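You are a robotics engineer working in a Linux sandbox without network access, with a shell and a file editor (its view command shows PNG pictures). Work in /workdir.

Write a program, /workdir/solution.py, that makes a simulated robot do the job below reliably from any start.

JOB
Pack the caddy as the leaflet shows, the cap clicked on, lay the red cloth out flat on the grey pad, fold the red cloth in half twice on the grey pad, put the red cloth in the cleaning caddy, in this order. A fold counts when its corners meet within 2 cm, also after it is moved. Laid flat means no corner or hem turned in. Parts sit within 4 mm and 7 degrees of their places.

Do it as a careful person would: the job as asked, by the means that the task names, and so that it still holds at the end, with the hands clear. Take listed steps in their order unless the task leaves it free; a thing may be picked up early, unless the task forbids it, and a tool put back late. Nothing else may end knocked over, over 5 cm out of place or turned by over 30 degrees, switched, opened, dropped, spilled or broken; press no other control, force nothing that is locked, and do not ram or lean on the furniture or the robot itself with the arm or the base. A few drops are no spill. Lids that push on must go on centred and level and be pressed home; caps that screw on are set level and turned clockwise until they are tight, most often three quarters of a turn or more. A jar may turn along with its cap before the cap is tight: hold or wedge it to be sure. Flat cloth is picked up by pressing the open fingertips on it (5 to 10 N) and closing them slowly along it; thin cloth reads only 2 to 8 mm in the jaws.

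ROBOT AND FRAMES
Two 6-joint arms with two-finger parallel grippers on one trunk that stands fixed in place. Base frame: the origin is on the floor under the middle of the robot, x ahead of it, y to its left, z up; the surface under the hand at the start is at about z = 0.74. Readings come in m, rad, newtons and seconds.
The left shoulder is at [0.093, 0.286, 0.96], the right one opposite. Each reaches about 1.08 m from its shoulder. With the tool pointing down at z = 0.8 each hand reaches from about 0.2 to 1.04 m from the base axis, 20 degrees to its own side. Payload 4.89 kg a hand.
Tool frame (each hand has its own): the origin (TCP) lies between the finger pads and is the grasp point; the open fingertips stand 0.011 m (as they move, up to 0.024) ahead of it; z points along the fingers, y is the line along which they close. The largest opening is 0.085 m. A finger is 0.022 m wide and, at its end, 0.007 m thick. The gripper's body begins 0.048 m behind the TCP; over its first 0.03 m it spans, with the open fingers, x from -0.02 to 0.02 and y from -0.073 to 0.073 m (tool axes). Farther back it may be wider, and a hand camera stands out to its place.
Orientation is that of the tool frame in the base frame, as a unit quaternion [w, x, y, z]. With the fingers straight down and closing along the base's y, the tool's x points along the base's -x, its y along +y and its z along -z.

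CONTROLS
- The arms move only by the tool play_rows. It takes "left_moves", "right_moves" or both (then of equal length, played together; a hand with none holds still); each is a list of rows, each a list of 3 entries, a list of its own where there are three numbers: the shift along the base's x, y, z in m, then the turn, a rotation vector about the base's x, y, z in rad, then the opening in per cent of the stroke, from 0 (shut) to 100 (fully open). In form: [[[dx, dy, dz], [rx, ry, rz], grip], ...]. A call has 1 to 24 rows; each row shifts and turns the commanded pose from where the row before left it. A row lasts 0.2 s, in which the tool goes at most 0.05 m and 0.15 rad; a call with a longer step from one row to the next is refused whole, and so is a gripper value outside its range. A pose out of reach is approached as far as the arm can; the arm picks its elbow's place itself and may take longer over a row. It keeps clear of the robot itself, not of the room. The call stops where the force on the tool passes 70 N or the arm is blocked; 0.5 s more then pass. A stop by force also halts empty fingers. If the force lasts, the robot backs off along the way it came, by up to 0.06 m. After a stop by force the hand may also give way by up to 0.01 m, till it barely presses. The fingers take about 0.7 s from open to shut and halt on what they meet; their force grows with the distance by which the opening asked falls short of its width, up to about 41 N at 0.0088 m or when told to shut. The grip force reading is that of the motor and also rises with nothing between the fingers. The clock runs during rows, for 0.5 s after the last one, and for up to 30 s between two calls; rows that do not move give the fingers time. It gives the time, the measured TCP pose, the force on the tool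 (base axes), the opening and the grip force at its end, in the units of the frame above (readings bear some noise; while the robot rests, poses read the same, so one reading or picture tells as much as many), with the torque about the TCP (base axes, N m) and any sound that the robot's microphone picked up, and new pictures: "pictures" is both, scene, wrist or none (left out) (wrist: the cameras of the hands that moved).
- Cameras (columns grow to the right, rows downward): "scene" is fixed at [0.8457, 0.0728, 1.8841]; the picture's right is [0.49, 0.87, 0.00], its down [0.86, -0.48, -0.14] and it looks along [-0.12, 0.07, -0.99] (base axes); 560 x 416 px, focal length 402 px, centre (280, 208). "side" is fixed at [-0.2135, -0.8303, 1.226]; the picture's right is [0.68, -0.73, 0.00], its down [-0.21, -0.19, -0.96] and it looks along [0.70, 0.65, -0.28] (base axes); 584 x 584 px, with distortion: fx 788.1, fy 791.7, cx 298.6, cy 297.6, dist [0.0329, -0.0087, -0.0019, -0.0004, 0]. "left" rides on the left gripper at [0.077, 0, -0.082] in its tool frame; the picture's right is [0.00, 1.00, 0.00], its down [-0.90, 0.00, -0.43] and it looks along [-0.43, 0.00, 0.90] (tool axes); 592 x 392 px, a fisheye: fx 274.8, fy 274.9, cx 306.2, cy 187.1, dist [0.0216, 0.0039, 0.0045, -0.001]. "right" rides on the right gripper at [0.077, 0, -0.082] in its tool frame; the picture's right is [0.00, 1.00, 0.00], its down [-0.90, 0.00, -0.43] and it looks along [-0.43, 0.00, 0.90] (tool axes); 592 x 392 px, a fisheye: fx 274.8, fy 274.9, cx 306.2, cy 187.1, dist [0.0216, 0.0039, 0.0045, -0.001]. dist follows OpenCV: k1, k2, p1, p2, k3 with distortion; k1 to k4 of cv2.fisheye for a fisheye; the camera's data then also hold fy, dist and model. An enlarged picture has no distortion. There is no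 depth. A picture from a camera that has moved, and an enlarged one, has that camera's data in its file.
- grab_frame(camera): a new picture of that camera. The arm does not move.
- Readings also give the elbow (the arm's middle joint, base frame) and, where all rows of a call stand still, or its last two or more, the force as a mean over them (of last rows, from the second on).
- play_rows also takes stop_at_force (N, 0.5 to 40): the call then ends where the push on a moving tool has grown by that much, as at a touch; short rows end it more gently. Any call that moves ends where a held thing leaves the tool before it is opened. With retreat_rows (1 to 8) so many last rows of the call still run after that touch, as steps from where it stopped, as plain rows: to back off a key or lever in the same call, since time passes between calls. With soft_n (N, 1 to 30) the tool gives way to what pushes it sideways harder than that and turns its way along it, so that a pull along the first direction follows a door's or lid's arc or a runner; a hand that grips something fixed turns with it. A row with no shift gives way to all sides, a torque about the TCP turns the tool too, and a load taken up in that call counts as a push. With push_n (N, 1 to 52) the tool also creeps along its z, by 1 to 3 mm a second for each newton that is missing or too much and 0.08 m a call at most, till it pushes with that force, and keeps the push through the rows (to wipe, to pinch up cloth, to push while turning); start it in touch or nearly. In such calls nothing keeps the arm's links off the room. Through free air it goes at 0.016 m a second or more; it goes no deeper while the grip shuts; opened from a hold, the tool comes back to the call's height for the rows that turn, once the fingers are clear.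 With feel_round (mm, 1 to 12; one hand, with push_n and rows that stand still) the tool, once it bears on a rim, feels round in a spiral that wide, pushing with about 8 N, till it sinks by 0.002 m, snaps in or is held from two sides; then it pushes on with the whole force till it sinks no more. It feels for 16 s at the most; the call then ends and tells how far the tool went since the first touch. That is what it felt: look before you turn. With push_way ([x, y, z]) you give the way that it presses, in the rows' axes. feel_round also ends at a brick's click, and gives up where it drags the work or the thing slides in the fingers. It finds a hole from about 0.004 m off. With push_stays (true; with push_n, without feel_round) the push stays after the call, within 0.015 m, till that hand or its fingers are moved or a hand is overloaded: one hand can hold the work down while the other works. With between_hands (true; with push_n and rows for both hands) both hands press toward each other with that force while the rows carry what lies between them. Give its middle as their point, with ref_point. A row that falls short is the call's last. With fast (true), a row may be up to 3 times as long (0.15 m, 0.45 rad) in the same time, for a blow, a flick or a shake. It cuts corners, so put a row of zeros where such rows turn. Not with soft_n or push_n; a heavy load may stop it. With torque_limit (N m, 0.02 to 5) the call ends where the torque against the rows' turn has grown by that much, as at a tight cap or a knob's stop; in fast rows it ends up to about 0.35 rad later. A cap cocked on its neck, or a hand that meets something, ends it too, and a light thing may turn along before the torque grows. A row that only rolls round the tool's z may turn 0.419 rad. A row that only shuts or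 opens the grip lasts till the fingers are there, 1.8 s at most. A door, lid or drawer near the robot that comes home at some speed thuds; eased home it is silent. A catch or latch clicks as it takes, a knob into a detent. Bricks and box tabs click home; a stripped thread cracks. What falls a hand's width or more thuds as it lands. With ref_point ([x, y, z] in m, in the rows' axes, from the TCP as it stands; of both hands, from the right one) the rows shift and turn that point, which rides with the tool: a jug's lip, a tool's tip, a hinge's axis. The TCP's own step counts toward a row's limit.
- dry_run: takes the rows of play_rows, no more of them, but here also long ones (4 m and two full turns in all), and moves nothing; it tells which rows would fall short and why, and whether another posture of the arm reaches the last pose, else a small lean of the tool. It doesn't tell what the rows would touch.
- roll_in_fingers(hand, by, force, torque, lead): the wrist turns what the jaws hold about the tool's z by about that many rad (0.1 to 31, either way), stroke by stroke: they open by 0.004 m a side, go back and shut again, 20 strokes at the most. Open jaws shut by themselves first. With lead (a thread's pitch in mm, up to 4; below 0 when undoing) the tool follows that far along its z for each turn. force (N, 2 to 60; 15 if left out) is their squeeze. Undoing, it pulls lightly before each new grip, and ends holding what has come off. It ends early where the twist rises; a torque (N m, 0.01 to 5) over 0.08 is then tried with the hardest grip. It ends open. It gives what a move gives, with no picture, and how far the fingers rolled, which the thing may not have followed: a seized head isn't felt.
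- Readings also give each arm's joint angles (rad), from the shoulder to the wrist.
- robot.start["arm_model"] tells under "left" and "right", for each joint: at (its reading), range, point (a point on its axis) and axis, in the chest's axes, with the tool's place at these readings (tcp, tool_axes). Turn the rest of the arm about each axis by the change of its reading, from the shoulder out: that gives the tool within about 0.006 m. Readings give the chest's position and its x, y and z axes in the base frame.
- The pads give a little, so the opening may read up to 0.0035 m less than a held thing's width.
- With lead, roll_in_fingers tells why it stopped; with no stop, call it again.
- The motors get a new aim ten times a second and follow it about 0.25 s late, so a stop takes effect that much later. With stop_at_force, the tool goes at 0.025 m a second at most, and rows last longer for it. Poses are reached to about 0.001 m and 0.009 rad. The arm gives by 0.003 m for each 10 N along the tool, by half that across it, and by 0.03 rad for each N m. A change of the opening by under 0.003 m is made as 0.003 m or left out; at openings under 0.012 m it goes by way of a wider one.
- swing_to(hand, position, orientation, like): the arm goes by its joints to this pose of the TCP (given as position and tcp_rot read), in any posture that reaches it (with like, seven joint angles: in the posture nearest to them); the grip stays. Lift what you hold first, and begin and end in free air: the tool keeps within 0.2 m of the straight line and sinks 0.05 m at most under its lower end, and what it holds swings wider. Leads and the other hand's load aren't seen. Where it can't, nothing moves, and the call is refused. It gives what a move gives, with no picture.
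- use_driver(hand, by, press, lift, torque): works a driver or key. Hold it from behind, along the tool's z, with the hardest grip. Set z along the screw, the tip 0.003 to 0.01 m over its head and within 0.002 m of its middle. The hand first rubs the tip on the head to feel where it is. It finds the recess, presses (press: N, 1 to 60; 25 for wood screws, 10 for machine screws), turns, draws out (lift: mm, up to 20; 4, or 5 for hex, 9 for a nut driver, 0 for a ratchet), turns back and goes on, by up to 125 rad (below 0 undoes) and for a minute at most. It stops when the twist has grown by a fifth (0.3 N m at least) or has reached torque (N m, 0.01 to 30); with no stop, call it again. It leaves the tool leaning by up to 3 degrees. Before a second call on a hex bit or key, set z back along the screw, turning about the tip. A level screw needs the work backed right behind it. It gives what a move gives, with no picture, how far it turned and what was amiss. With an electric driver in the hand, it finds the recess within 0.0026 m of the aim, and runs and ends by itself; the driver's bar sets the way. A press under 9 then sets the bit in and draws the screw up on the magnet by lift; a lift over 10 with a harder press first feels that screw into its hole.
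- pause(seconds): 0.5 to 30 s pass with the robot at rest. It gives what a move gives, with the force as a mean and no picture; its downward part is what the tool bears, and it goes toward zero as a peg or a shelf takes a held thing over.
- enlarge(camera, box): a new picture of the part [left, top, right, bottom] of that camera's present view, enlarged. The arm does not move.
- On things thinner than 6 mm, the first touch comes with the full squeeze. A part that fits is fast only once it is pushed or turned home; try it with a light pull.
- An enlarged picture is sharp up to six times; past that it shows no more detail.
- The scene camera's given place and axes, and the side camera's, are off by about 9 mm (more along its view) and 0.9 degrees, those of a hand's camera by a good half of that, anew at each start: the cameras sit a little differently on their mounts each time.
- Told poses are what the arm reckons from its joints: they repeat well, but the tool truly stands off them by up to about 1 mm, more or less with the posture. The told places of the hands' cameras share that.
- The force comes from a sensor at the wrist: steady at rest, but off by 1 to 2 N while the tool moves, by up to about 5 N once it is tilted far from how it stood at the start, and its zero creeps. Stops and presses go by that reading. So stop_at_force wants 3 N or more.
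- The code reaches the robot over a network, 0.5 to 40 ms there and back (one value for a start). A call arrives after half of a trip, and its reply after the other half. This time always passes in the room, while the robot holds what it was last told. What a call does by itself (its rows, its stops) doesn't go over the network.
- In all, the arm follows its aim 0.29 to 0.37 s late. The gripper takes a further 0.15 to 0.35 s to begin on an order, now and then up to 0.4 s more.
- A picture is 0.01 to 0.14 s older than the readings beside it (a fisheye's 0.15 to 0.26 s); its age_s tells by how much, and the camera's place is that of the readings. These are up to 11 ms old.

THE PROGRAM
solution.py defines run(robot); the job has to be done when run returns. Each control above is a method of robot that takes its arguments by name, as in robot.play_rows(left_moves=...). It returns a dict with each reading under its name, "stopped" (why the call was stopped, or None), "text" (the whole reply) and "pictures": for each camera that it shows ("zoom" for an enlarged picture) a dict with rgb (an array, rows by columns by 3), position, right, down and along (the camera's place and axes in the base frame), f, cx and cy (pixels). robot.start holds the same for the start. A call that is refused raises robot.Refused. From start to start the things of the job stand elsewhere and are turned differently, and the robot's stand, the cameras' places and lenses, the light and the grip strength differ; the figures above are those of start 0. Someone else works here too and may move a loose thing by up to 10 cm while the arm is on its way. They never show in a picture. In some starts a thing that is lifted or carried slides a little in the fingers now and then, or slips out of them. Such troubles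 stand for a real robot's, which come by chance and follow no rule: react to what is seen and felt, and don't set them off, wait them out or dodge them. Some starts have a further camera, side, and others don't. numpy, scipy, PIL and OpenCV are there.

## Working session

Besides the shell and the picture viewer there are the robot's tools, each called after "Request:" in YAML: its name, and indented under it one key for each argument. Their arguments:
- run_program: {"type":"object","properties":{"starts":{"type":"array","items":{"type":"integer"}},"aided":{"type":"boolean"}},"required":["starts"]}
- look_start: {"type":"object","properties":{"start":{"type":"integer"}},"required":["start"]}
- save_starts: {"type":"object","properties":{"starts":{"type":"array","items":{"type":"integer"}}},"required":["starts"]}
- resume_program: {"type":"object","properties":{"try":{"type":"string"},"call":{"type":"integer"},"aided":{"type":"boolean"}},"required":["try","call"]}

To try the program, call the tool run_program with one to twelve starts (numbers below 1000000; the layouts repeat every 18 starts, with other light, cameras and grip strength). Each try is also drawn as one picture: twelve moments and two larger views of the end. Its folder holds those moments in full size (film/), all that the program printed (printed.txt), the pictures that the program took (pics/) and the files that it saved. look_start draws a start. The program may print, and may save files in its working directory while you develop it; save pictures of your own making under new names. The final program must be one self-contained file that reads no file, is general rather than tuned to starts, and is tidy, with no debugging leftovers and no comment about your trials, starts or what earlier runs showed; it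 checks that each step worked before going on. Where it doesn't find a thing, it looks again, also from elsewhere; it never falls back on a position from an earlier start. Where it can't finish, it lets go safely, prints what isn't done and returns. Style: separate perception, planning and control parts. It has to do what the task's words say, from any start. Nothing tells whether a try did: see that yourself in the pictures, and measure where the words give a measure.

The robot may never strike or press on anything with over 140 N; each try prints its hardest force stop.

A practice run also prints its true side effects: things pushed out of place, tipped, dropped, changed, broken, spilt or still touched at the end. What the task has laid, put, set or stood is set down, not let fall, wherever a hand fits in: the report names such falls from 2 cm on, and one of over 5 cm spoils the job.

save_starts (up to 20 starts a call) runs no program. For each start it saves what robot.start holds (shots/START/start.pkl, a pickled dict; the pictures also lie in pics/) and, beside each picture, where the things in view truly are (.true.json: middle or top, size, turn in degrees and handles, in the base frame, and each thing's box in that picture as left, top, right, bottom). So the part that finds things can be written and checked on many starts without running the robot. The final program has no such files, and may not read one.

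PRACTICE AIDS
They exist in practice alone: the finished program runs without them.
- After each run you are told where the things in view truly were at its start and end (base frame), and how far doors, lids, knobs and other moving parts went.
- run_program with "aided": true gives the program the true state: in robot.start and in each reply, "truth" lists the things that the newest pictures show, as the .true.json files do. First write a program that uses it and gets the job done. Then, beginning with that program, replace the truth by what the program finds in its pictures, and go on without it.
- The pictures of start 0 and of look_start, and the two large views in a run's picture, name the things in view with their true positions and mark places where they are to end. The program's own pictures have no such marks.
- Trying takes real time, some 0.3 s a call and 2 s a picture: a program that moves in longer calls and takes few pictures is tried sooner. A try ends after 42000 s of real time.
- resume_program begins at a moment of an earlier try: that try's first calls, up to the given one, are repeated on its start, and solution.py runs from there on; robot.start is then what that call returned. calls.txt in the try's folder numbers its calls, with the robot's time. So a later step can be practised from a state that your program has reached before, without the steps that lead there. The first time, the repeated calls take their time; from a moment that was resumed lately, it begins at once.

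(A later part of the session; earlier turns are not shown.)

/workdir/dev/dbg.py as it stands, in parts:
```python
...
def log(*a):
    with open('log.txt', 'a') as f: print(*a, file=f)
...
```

View /workdir/v/a.png

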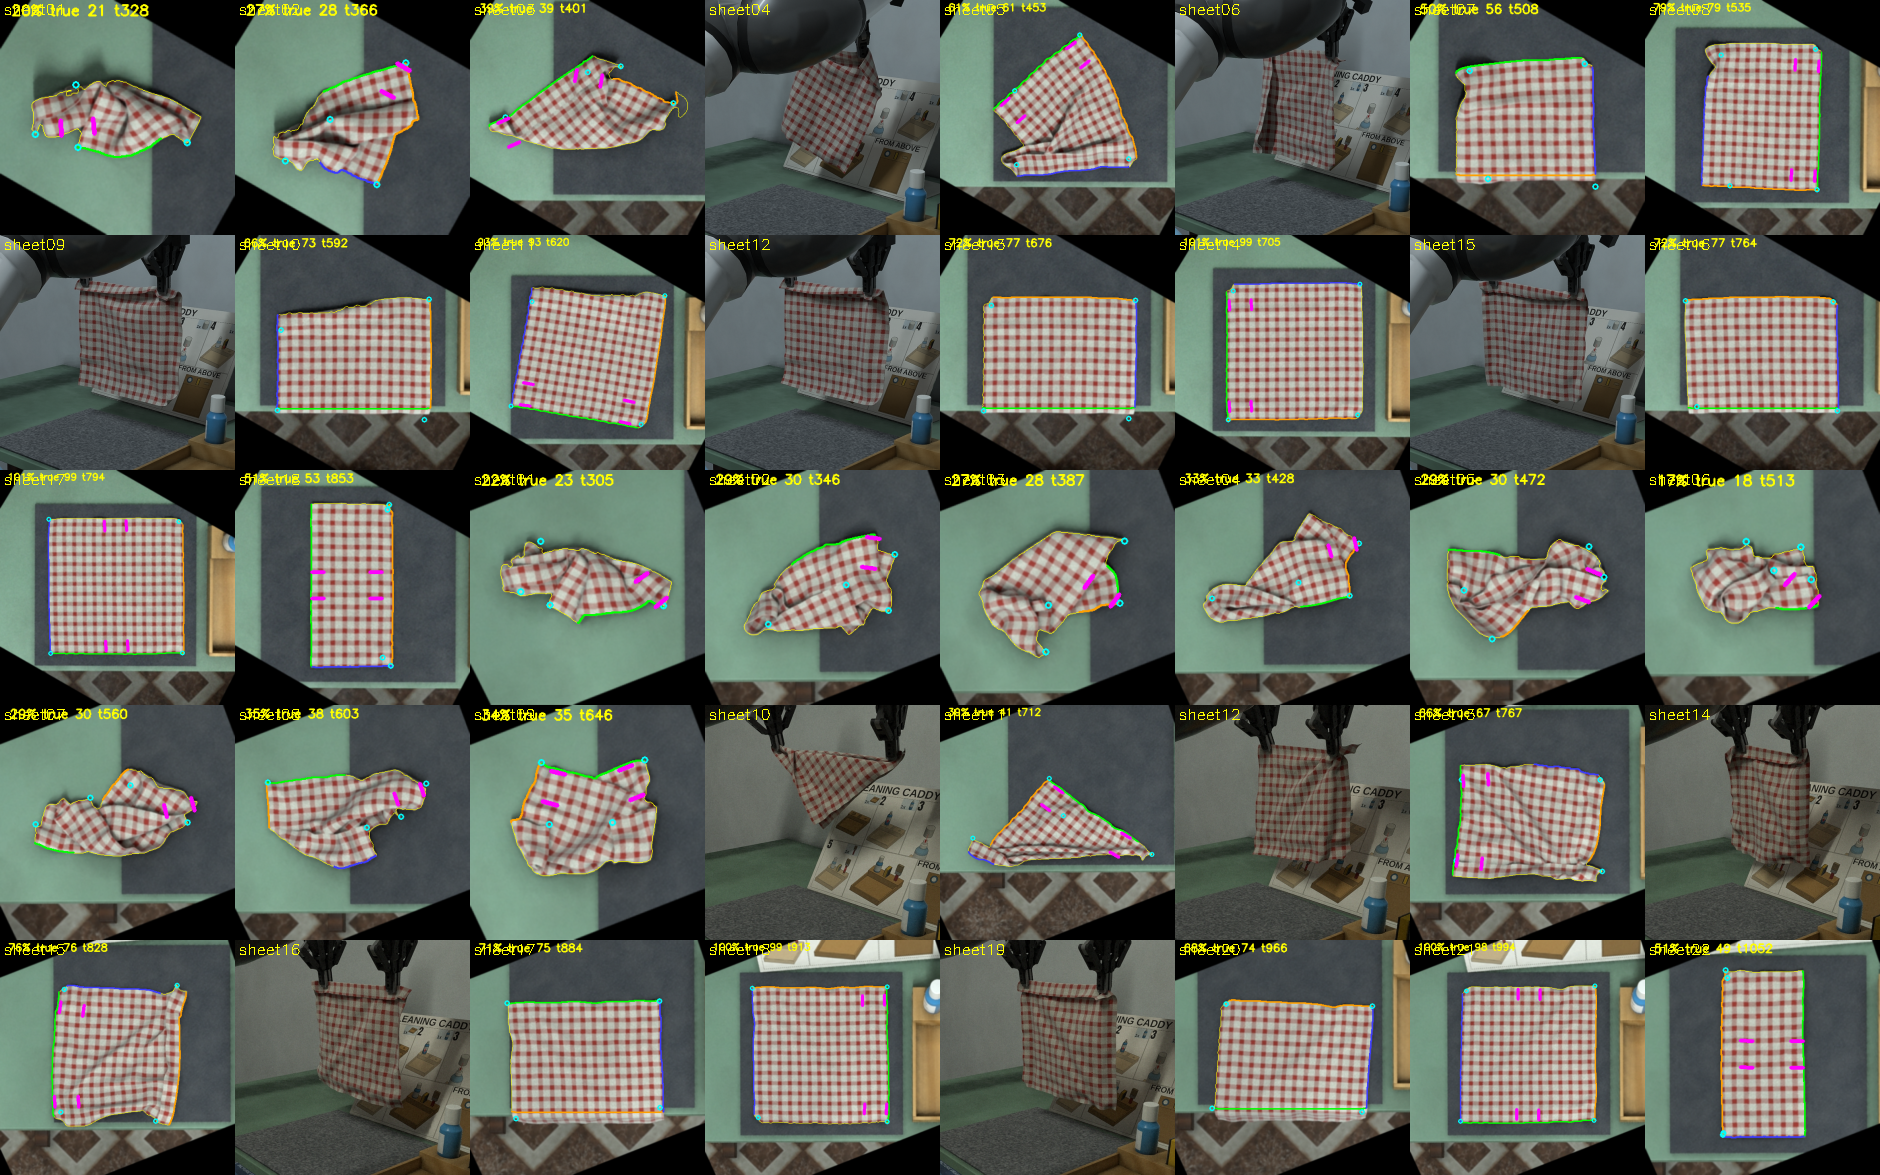

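View /workdir/v/b.png

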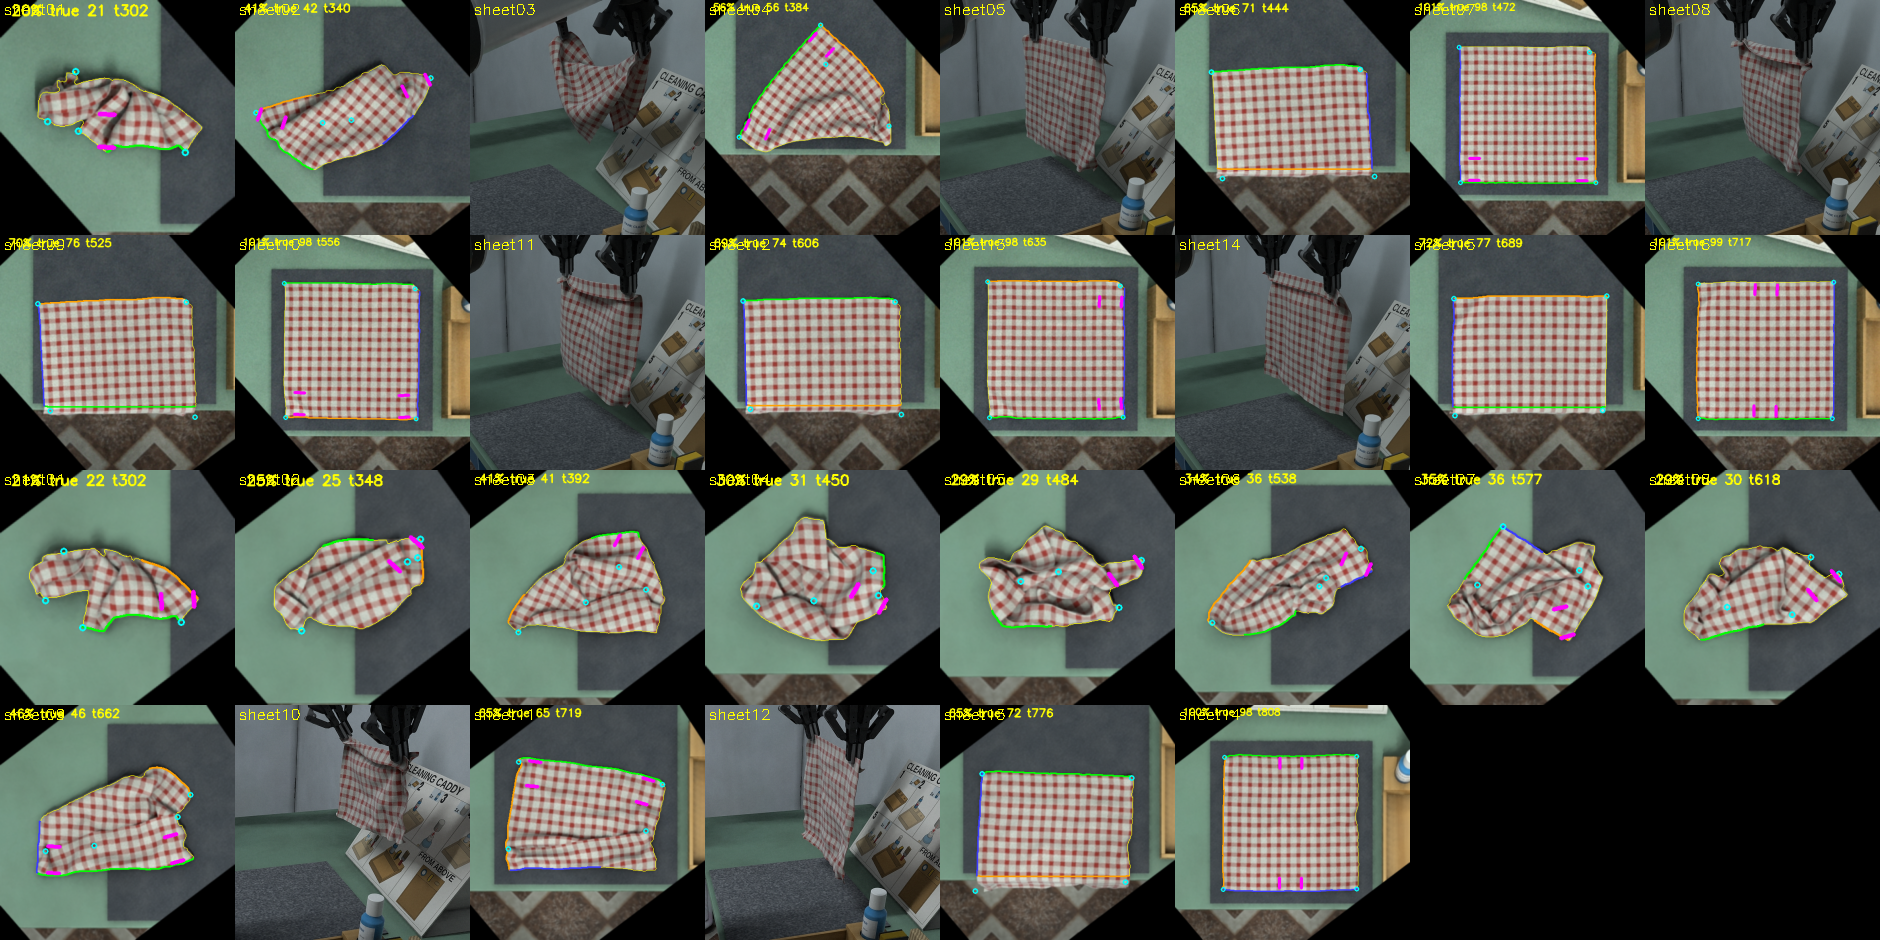

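View /workdir/v/c.png

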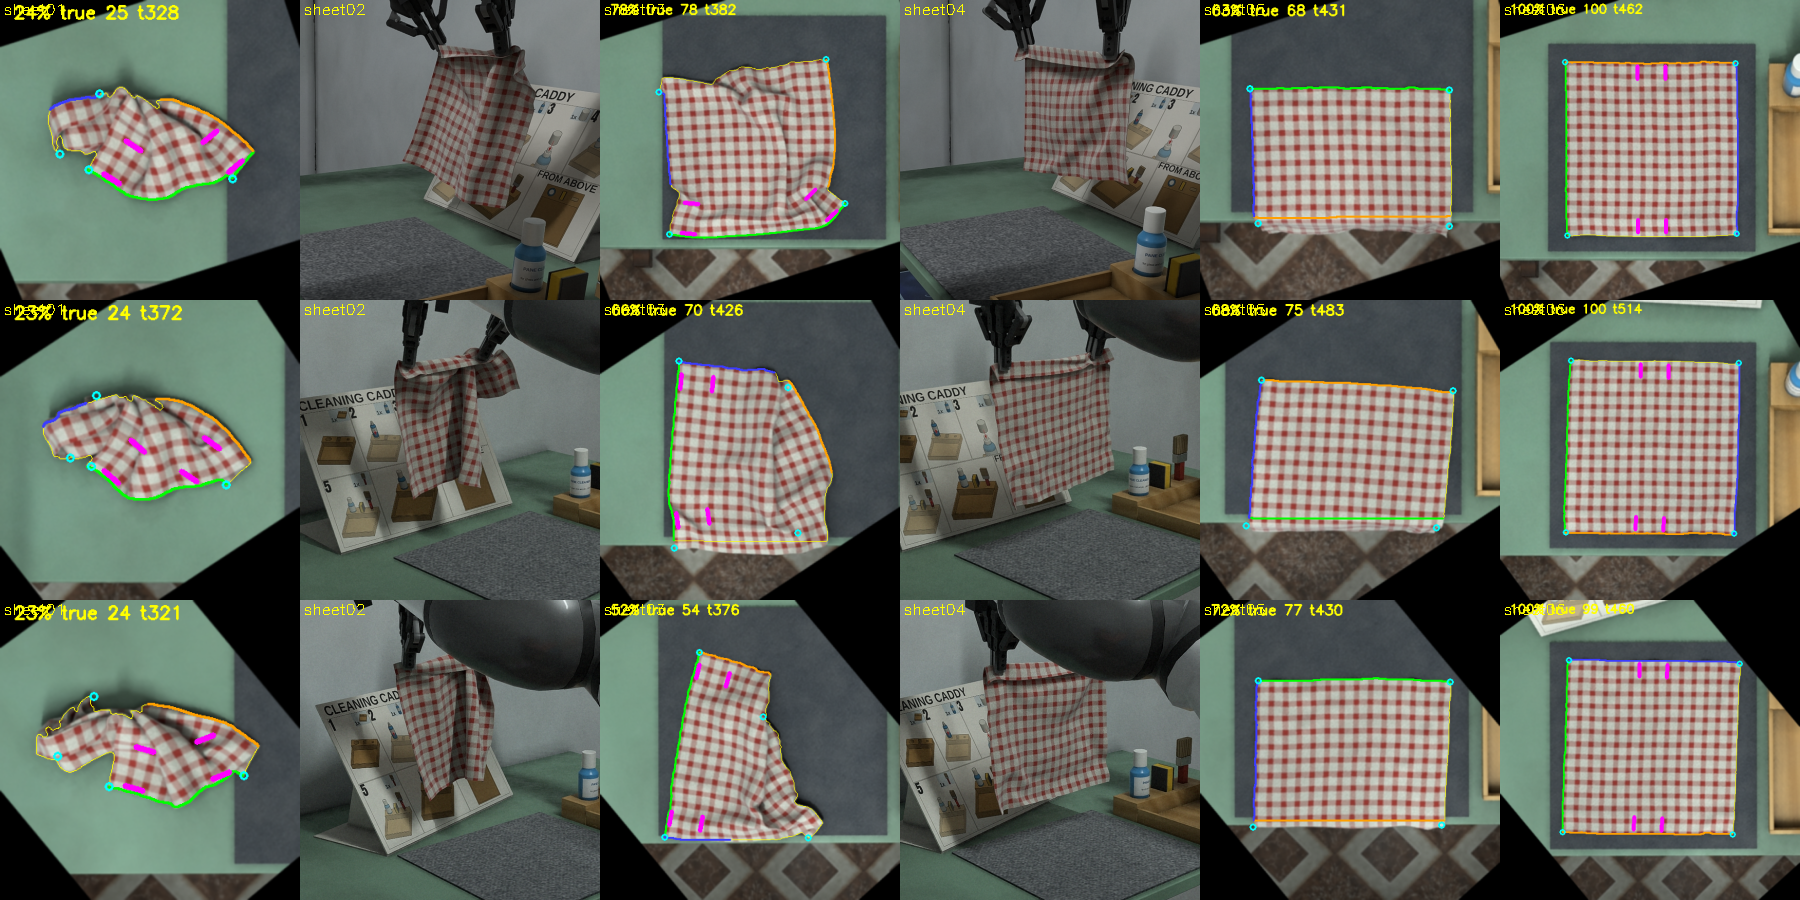

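```bash
cd /workdir; for s in 0 1 2 4 7 11 14 15 16; do echo "=== $s"; grep -E "^SHEET" runs/030_start$s/log.txt | awk '$4<0.5' | sed 's/\[\[.*\]\]//' | cut -c1-130 | head -9; done; python3 - <<'E'
import re,ast,numpy as np
for s in (0,1,2,4,7,11,14,15,16):
    L=open(f'runs/030_start{s}/log.txt').read().split('\n')
    for i,l in enumerate(L):
        m=re.match(r'SHEET (\d+) +area ([\d.]+) true [\d.]+ (\[\[.*?\]\])',l)
        if m and float(m[2])>0.95:
            tc=np.array(ast.literal_eval(m[3]))[:,:2]; q=L[i+1]
            c=np.array(ast.literal_eval(re.search(r'\[\[.*?\]\]',q)[0]))
            print(s,m[1],m[2],'true-off',np.linalg.norm(c[:,None]-tc[None],axis=2).min(1).round(),q[q.index('len'):])
E
awk '/CHECKPOINT fold1/{f=1} f{print}' runs/030_start4/log.txt | grep -E "PLAN|PINCHED|HUNG|SHEET" | cut -c1-250; grep -n "def spot_table" -A22 dev/src/30_fixtures.py; cat dev/src/55_room.py
```

```text
=== 0
SHEET 1  area 0.204 true 0.21  hems ['131/92'] t328 real 932
SHEET 2  area 0.267 true 0.28  hems ['133/122', '213/81', '98/30'] t366 real 1319
SHEET 3  area 0.388 true 0.39  hems ['239/174', '152/86'] t401 real 1555
SHEET 19  area 0.240 true 0.25  hems ['150/133', '144/123', '144/115', '141/102'] t909 real 4262
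SHEET 20  area 0.240 true 0.24  hems ['278/169', '141/98', '158/92'] t944 real 4526
=== 1
SHEET 1  area 0.245 true 0.25  hems ['234/159', '132/69', '66/37'] t328 real 948
SHEET 8  area 0.246 true 0.25  hems ['147/139', '146/110', '118/73', '76/52'] t577 real 2773
SHEET 9  area 0.222 true 0.23  hems ['167/52', '96/45'] t617 real 3063
=== 2
SHEET 1  area 0.216 true 0.23  hems ['141/73'] t305 real 851
SHEET 2  area 0.287 true 0.3  hems ['146/63'] t346 real 1188
SHEET 3  area 0.271 true 0.28  hems ['61/31', '61/31'] t387 real 1577
SHEET 4  area 0.326 true 0.33  hems ['91/68', '105/39'] t428 real 1872
SHEET 5  area 0.289 true 0.3  hems ['84/49', '60/41'] t472 real 2155
SHEET 6  area 0.169 true 0.18  hems ['61/43'] t513 real 2545
SHEET 7  area 0.286 true 0.3  hems ['70/46', '69/46'] t560 real 2900
SHEET 8  area 0.354 true 0.38  hems ['140/126', '79/72', '78/53'] t603 real 3138
SHEET 9  area 0.335 true 0.35  hems ['167/107', '106/38'] t646 real 3352
=== 4
SHEET 1  area 0.156 true 0.16  hems [] t311 real 856
SHEET 2  area 0.210 true 0.21  hems [] t349 real 1252
SHEET 3  area 0.278 true 0.29  hems ['236/168', '142/45'] t390 real 1634
SHEET 5  area 0.444 true 0.44  hems ['181/153', '189/136', '116/68'] t450 real 2254
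=== 7
SHEET 1  area 0.228 true 0.23  hems ['218/141', '69/43', '60/29'] t304 real 861
SHEET 19  area 0.364 true 0.37  hems ['286/190', '124/73'] t813 real 3646
SHEET 27  area 0.484 true 0.51  hems ['274/244', '160/110'] t1025 real 4910
SHEET 28  area 0.421 true 0.43  hems ['116/95', '88/70', '86/60'] t1064 real 5145
SHEET 29  area 0.315 true 0.33  hems ['120/37', '58/35'] t1101 real 5391
SHEET 30  area 0.328 true 0.34  hems ['98/52', '64/51', '67/41'] t1142 real 5652
=== 11
SHEET 1  area 0.230 true 0.24  hems ['186/137', '141/56', '62/29'] t372 real 1064
SHEET 8  area 0.243 true 0.25  hems ['146/131', '153/131', '139/113', '145/105'] t636 real 2854
SHEET 9  area 0.226 true 0.24  hems ['127/103', '139/98', '143/90', '78/53'] t673 real 3061
=== 14
SHEET 1  area 0.196 true 0.21  hems ['126/69'] t302 real 871
SHEET 2  area 0.410 true 0.42  hems ['160/106', '107/84', '78/56'] t340 real 1204
SHEET 18  area 0.260 true 0.27  hems ['147/130', '186/122', '140/105', '135/87'] t844 real 3864
SHEET 19  area 0.174 true 0.19  hems ['71/25'] t899 real 4343
=== 15
SHEET 1  area 0.209 true 0.22  hems ['161/64', '104/51'] t302 real 841
SHEET 2  area 0.250 true 0.25  hems ['76/54', '64/45'] t348 real 1206
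SHEET 3  area 0.409 true 0.41  hems ['94/79', '59/45'] t392 real 1584
SHEET 4  area 0.303 true 0.31  hems ['60/38'] t450 real 2043
SHEET 5  area 0.289 true 0.29  hems ['106/28'] t484 real 2348
SHEET 6  area 0.343 true 0.36  hems ['106/92', '135/73', '62/50'] t538 real 2689
SHEET 7  area 0.348 true 0.36  hems ['106/80', '64/55', '78/54', '118/41'] t577 real 2945
SHEET 8  area 0.289 true 0.3  hems ['104/80'] t618 real 3155
SHEET 9  area 0.457 true 0.46  hems ['291/134', '97/53', '95/31'] t662 real 3331
=== 16
SHEET 1  area 0.229 true 0.24  hems ['181/116', '143/77'] t321 real 908
SHEET 8  area 0.239 true 0.25  hems ['153/134', '146/130', '143/121', '131/109'] t585 real 2863
SHEET 9  area 0.180 true 0.19  hems ['150/92'] t642 real 3258
0 14 1.006 true-off [ 6. 21.  3. 13.] len [295. 297. 298. 297.] blunt [ 5. 13.  1. 10.] dents [9. 9. 9. 9.] bulge 2
0 17 1.011 true-off [11.  4.  3.  3.] len [297. 298. 295. 298.] blunt [9. 6. 3. 2.] dents [6. 4. 2. 6.] bulge 2
1 6 0.998 true-off [2. 1. 2. 5.] len [293. 295. 294. 298.] blunt [3. 1. 3. 5.] dents [2. 2. 4. 4.] bulge 3
2 18 0.998 true-off [ 1.  1. 14.  6.] len [293. 295. 296. 298.] blunt [ 1.  1. 11.  5.] dents [4. 8. 8. 3.] bulge 2
2 21 0.999 true-off [ 2. 12.  5.  4.] len [292. 299. 297. 295.] blunt [2. 9. 4. 4.] dents [6. 6. 3. 2.] bulge 2
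4 13 0.975 true-off [ 2. 64.  8.  3.] len [287. 300. 298. 293.] blunt [ 1. 34.  9.  3.] dents [27. 26.  7.  3.] bulge 5
4 16 0.994 true-off [74.  5.  1.  3.] len [297. 299. 297. 297.] blunt [40.  5.  2.  3.] dents [28.  4.  2. 28.] bulge 2
4 19 0.981 true-off [ 2. 68.  8.  0.] len [288. 297. 299. 298.] blunt [ 0. 34. 10.  2.] dents [26. 26.  7.  2.] bulge 5
4 22 1.016 true-off [1. 6. 6. 3.] len [298. 298. 296. 299.] blunt [1. 5. 8. 3.] dents [3. 5. 6. 2.] bulge 1
7 6 0.990 true-off [6. 4. 8. 6.] len [291. 300. 299. 290.] blunt [ 5.  3.  8. 13.] dents [ 4.  6. 11. 10.] bulge 3
7 9 1.000 true-off [2. 6. 6. 6.] len [294. 301. 298. 293.] blunt [ 2.  3.  6. 14.] dents [ 2.  5. 12. 11.] bulge 3
7 12 1.001 true-off [ 4.  1.  9. 10.] len [295. 304. 297. 289.] blunt [2. 3. 9. 9.] dents [2. 7. 8. 8.] bulge 3
7 15 1.003 true-off [1. 3. 4. 7.] len [296. 301. 298. 291.] blunt [ 2.  1.  5. 12.] dents [ 2.  3. 11. 11.] bulge 3
7 18 1.000 true-off [2. 3. 4. 6.] len [297. 301. 296. 290.] blunt [ 2.  1.  5. 12.] dents [ 2.  3. 11. 10.] bulge 3
11 6 1.003 true-off [2. 2. 4. 1.] len [294. 299. 296. 295.] blunt [4. 4. 3. 2.] dents [3. 2. 2. 2.] bulge 2
14 7 1.012 true-off [16.  2.  2.  2.] len [294. 297. 298. 299.] blunt [12.  0.  3.  2.] dents [8. 2. 2. 8.] bulge 2
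14 10 1.006 true-off [13.  2.  4.  5.] len [297. 296. 296. 298.] blunt [11.  1.  5.  3.] dents [8. 5. 4. 8.] bulge 1
14 13 1.008 true-off [13.  1.  4.  5.] len [296. 297. 297. 299.] blunt [11.  0.  5.  4.] dents [7. 5. 4. 7.] bulge 2
14 16 1.009 true-off [1. 4. 4. 3.] len [294. 298. 298. 297.] blunt [1. 3. 6. 4.] dents [2. 4. 4. 3.] bulge 2
15 14 0.996 true-off [3. 4. 4. 4.] len [291. 296. 297. 296.] blunt [1. 4. 5. 5.] dents [3. 3. 4. 5.] bulge 3
16 6 1.004 true-off [3. 2. 4. 1.] len [294. 298. 295. 297.] blunt [3. 2. 3. 2.] dents [2. 2. 3. 2.] bulge 2
SHEET 24  area 0.502 true 0.51 [[635, -46, 749], [931, -30, 751], [927, -38, 749], [648, -31, 745]] hems ['297/290', '245/229', '151/143', '146/114'] t996 real 4908
  PLAN cost 0.0 way [-1.  0. -0.]  l [ 0.665 -0.016  0.747] yaw 0.01 lean 0.00 draw 0 -> [0.556 0.138 0.747] swing -1.60 lean 0.00 r [ 0.898 -0.01   0.747] yaw -3.12 lean 0.09 draw 0 -> [ 0.555 -0.096  0.747] swing -1.60 lean 0.00
  PINCHED ['l gap 4.0 gf 3', 'r gap 5.2 gf 3']
  HUNG span 0.231 l gap 3.6 gf 2 corner3 in tool [12.  1. 17.] r gap 4.8 gf 3 corner1 in tool [24. 15. 15.] [array([ 1. , -0.4,  0.3]), array([-1.3,  0.3, -0.4])]
155:def spot_table(view, table):
156-    """The outline of the green table, as far as the view shows it."""
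157-    plan = Plan(at_height(WORK_AREA[0], table), WORK_AREA[1], 0.005)
158-    green = Colours(plan.picture(view)).green & plan.seen(view)
159-    green = cv2.morphologyEx(green.astype(np.uint8), cv2.MORPH_OPEN, np.ones((5, 5)))
160-    labels, _ = ndimage.label(green)
161-    large = np.flatnonzero(np.bincount(labels.ravel()) * plan.step ** 2 > 0.02)
162-    return ConvexHull(plan.points[np.isin(labels, large) & (labels > 0)][:, :2]).equations
163-
164-
165-def within(outline, points, margin=0.0):
166-    return (np.asarray(points)[..., :2] @ outline[:, :2].T + outline[:, 2] < margin).all(-1)
167-
168-
169-def spot_heap(view, table, outline):
170-    """A box round the cloth, however it lies."""
171-    plan = Plan(at_height(WORK_AREA[0], table + 0.015), WORK_AREA[1], 0.005)
172-    pink = Colours(plan.picture(view)).rosy & plan.seen(view) & within(outline, plan.points, -0.01)
173-    labels, _ = ndimage.label(cv2.morphologyEx(pink.astype(np.uint8), cv2.MORPH_CLOSE, np.ones((7, 7))))
174-    sizes = np.bincount(labels.ravel(), minlength=2)[1:]
175-    if sizes.max() * plan.step ** 2 < 0.003:
176-        return None
177-    cells = np.argwhere(labels == 1 + sizes.argmax())[:, ::-1].astype(np.float32)
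SLIDE = 0.03


class Room:
    """What stands where, as far as it is known."""

    SEATS = {part: Pose(socket + UP * (middle - Caddy.SOCKET_DEPTH), turn(UP * math.pi / 2))
             for part, socket, middle in ((BOTTLE, Caddy.ROUND_SOCKET, 0.063),
                                          (CAP, Caddy.ROUND_SOCKET, 0.116),
                                          (ERASER, Caddy.WIDE_SOCKET, 0.0425),
                                          (BRUSH, Caddy.SMALL_SOCKET, 0.0675))}

    def __init__(self):
        self.pad = self.caddy = self.leaflet = self.heap = self.outline = None
        self.loose = {}
        self.packed = set()

    @property
    def table(self):
        return self.pad.p[2] - Pad.THICKNESS

    @property
    def brink(self):
        """How far before the pad's middle the table ends."""
        runs = np.arange(Pad.SIDE / 2, 0.4, 0.002)
        return runs[within(self.outline, self.pad.apply(np.outer(runs, [-1.0, 0.0, 0.0])))].max(initial=runs[0])

    def seat(self, part):
        return self.caddy @ self.SEATS[part]

    def level_at(self, points):
        """Height of the table, the pad or the caddy under the points."""
        level = np.where((np.abs(self.pad.inverse().apply(points)[..., :2]) < Pad.SIDE / 2).all(-1),
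                         self.pad.p[2], self.table)
        if self.caddy is None:
            return level
        local = self.caddy.inverse().apply(points)[..., :2]
        floor = np.where(local[..., 0] > Caddy.SIZE[0] / 2 - Caddy.BLOCK, Caddy.HEIGHT, Caddy.FLOOR)
        return np.where((np.abs(local) < np.array(Caddy.SIZE) / 2).all(-1), self.table + floor, level)

    def part_boxes(self, without=None):
        poses = {**self.loose, **{part: self.seat(part) for part in self.packed}}
        return [box for part, pose in poses.items() if part is not without
                for box in part.boxes(pose)]

    def boxes(self, without=None, cloth=True):
        """All that stands up from the table."""
        return (self.part_boxes(without) + ([] if self.caddy is None else Caddy.boxes(self.caddy))
                + [box for box in (self.leaflet, self.heap if cloth else None) if box is not None])


def glide(arm, a, b):
    """Close poses from a to b, along which the wrist stays inside its range."""
    tilt = np.cross(a.R[:, 2], b.R[:, 2])
    tilt = unit(tilt) * math.atan2(np.linalg.norm(tilt), a.R[:, 2] @ b.R[:, 2])
    first, last = arm.roll(a), arm.roll(b)

    def between(count):
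        return [arm.rolled(a.p + t * (b.p - a.p), turn(t * tilt) @ a.R[:, 2], first + t * (last - first))
                for t in np.arange(count + 1) / count]

    rough = between(8)
    swing = max(np.linalg.norm(turn_between(p.R, q.R)) for p, q in zip(rough, rough[1:])) * 8
    return between(max(1, math.ceil(np.linalg.norm(b.p - a.p) / 0.038), math.ceil(swing / 0.125)))[1:]


def plan_route(arm, start, goal, gap, room, other_arm, load=None):
    """A path from start to goal that keeps clear and low; load is (part, its pose in the tool)."""
    boxes = Boxes(room.boxes(without=load and load[0]))

    def clearance(pose):
        balls = arm.balls(pose, gap)
        if load:
            balls = np.vstack([balls, load[0].balls_at((pose @ load[1]).raised(-SLIDE / 2))])
        return min(boxes.gap(balls), (balls[:, 2] - balls[:, 3]).min() - room.pad.p[2],
                   ball_gap(balls, other_arm) - 0.01)

    def lifted(pose, height):
        return arm.drawn_in(Pose(at_height(pose.p, height), pose.R))

    def least_height(pose, margin):
        return next((z for z in np.arange(pose.p[2], 1.3, 0.015)
                     if clearance(lifted(pose, z)) > margin), np.inf)

    def route(track, margin):
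        """The track, raised over what is in its way."""
        needs = [min(margin, at_start + 0.25 * np.linalg.norm(q.p - start.p),
                     at_goal + 0.25 * np.linalg.norm(q.p - goal.p)) for q in track]
        heights = np.array([least_height(q, need) for q, need in zip(track, needs)])
        if not np.isfinite(heights).all():
            return None
        bumps = np.where(heights > [q.p[2] for q in track], heights, 0.0)
        apart = np.abs(np.subtract.outer(*[np.arange(len(track))] * 2))
        heights = np.maximum(heights, (bumps - 0.025 * np.maximum(apart - 1, 0)).max(1))
        path = [start] + [lifted(q, z) for q, z in zip(track, heights)] + [goal]
        needs = [at_start] + needs + [at_goal]
        for a, b, need in zip(path, path[1:], np.minimum(needs[:-1], needs[1:])):
            if not arm.reaches(b, 0.003) or clearance(a.toward(b, 0.5)) < min(need, 0.012) - 0.002:
                return None
        return [b for a, b in zip(path, path[1:])
                if np.linalg.norm(b.p - a.p) + np.abs(b.R - a.R).max() > 1e-4] or [goal]

    at_start, at_goal = clearance(start) - 0.002, clearance(goal) - 0.002
    direct = [start] + glide(arm, start, goal)
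    hubs = [arm.drawn_in(direct[len(direct) // 2], inward) for inward in (0.12, 0.25)]
    tracks = [direct] + [[start] + glide(arm, start, hub) + glide(arm, hub, goal) for hub in hubs]
    for margin in (0.028, 0.012):
        routes = []
        for track in tracks:
            routes += filter(None, [route(track, margin)])
            if routes and not load:
                break
        if routes:
            return min(routes, key=lambda r: sum(q.p[2] - room.table for q in r))
    raise Trouble("no free way for the hand")


def plan_look(arm, mount, target, distance, room, yaws=(0.0, 0.6, -0.6, 1.2, -1.2), leans=None):
    """A pose from which the hand's camera looks at the target from this far; None if there is none."""
    boxes = Boxes(room.boxes())
    for lean in np.arange(-0.2, 0.9, 0.1) if leans is None else leans:
        for yaw in yaws:
            R = tool_axes(arm.outward(target) + yaw, lean)
            pose = Pose(target - R @ (distance * mount.R[:, 2] + mount.p), R)
            if arm.reaches(pose, 0.02) and boxes.gap(arm.balls(pose, STROKE)) > 0.035:
                return pose
    return None
```

```bash
cd /workdir/dev; ls; wc -l src/*.py; cp -r src /workdir/v/src_ctx8
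```

```text
b1.py
b2.py
b3.py
build.py
c1.py
dbg.py
e1.py
e2.py
e3.py
e4.py
e5.py
e6.py
e7.py
e8.py
ed.py
f1.py
f2.py
fake.py
grid.py
lib.py
mk.py
mont.py
see.sh
src
t
t_bot.py
t_cal.py
t_cloth.py
t_col.py
t_data.py
t_end.py
t_flat.py
t_heap.py
t_heaps.py
t_held.py
t_hem.py
t_inhand.py
t_inhand2.py
t_lay.py
t_meas.py
t_parts.py
t_plan.py
t_rake.py
t_sheet.py
tools.py
v_.py
var.py
x_cloth.py
    26 src/00_head.py
   110 src/10_geom.py
   182 src/20_camera.py
   137 src/25_edges.py
   180 src/30_fixtures.py
   256 src/35_parts.py
   182 src/40_cloth.py
   125 src/50_kin.py
   127 src/55_room.py
   172 src/57_grasps.py
   359 src/60_holds.py
   143 src/70_ctl.py
   242 src/72_survey.py
   206 src/75_pack.py
   248 src/80_fold.py
    66 src/90_job.py
  2761 total
```

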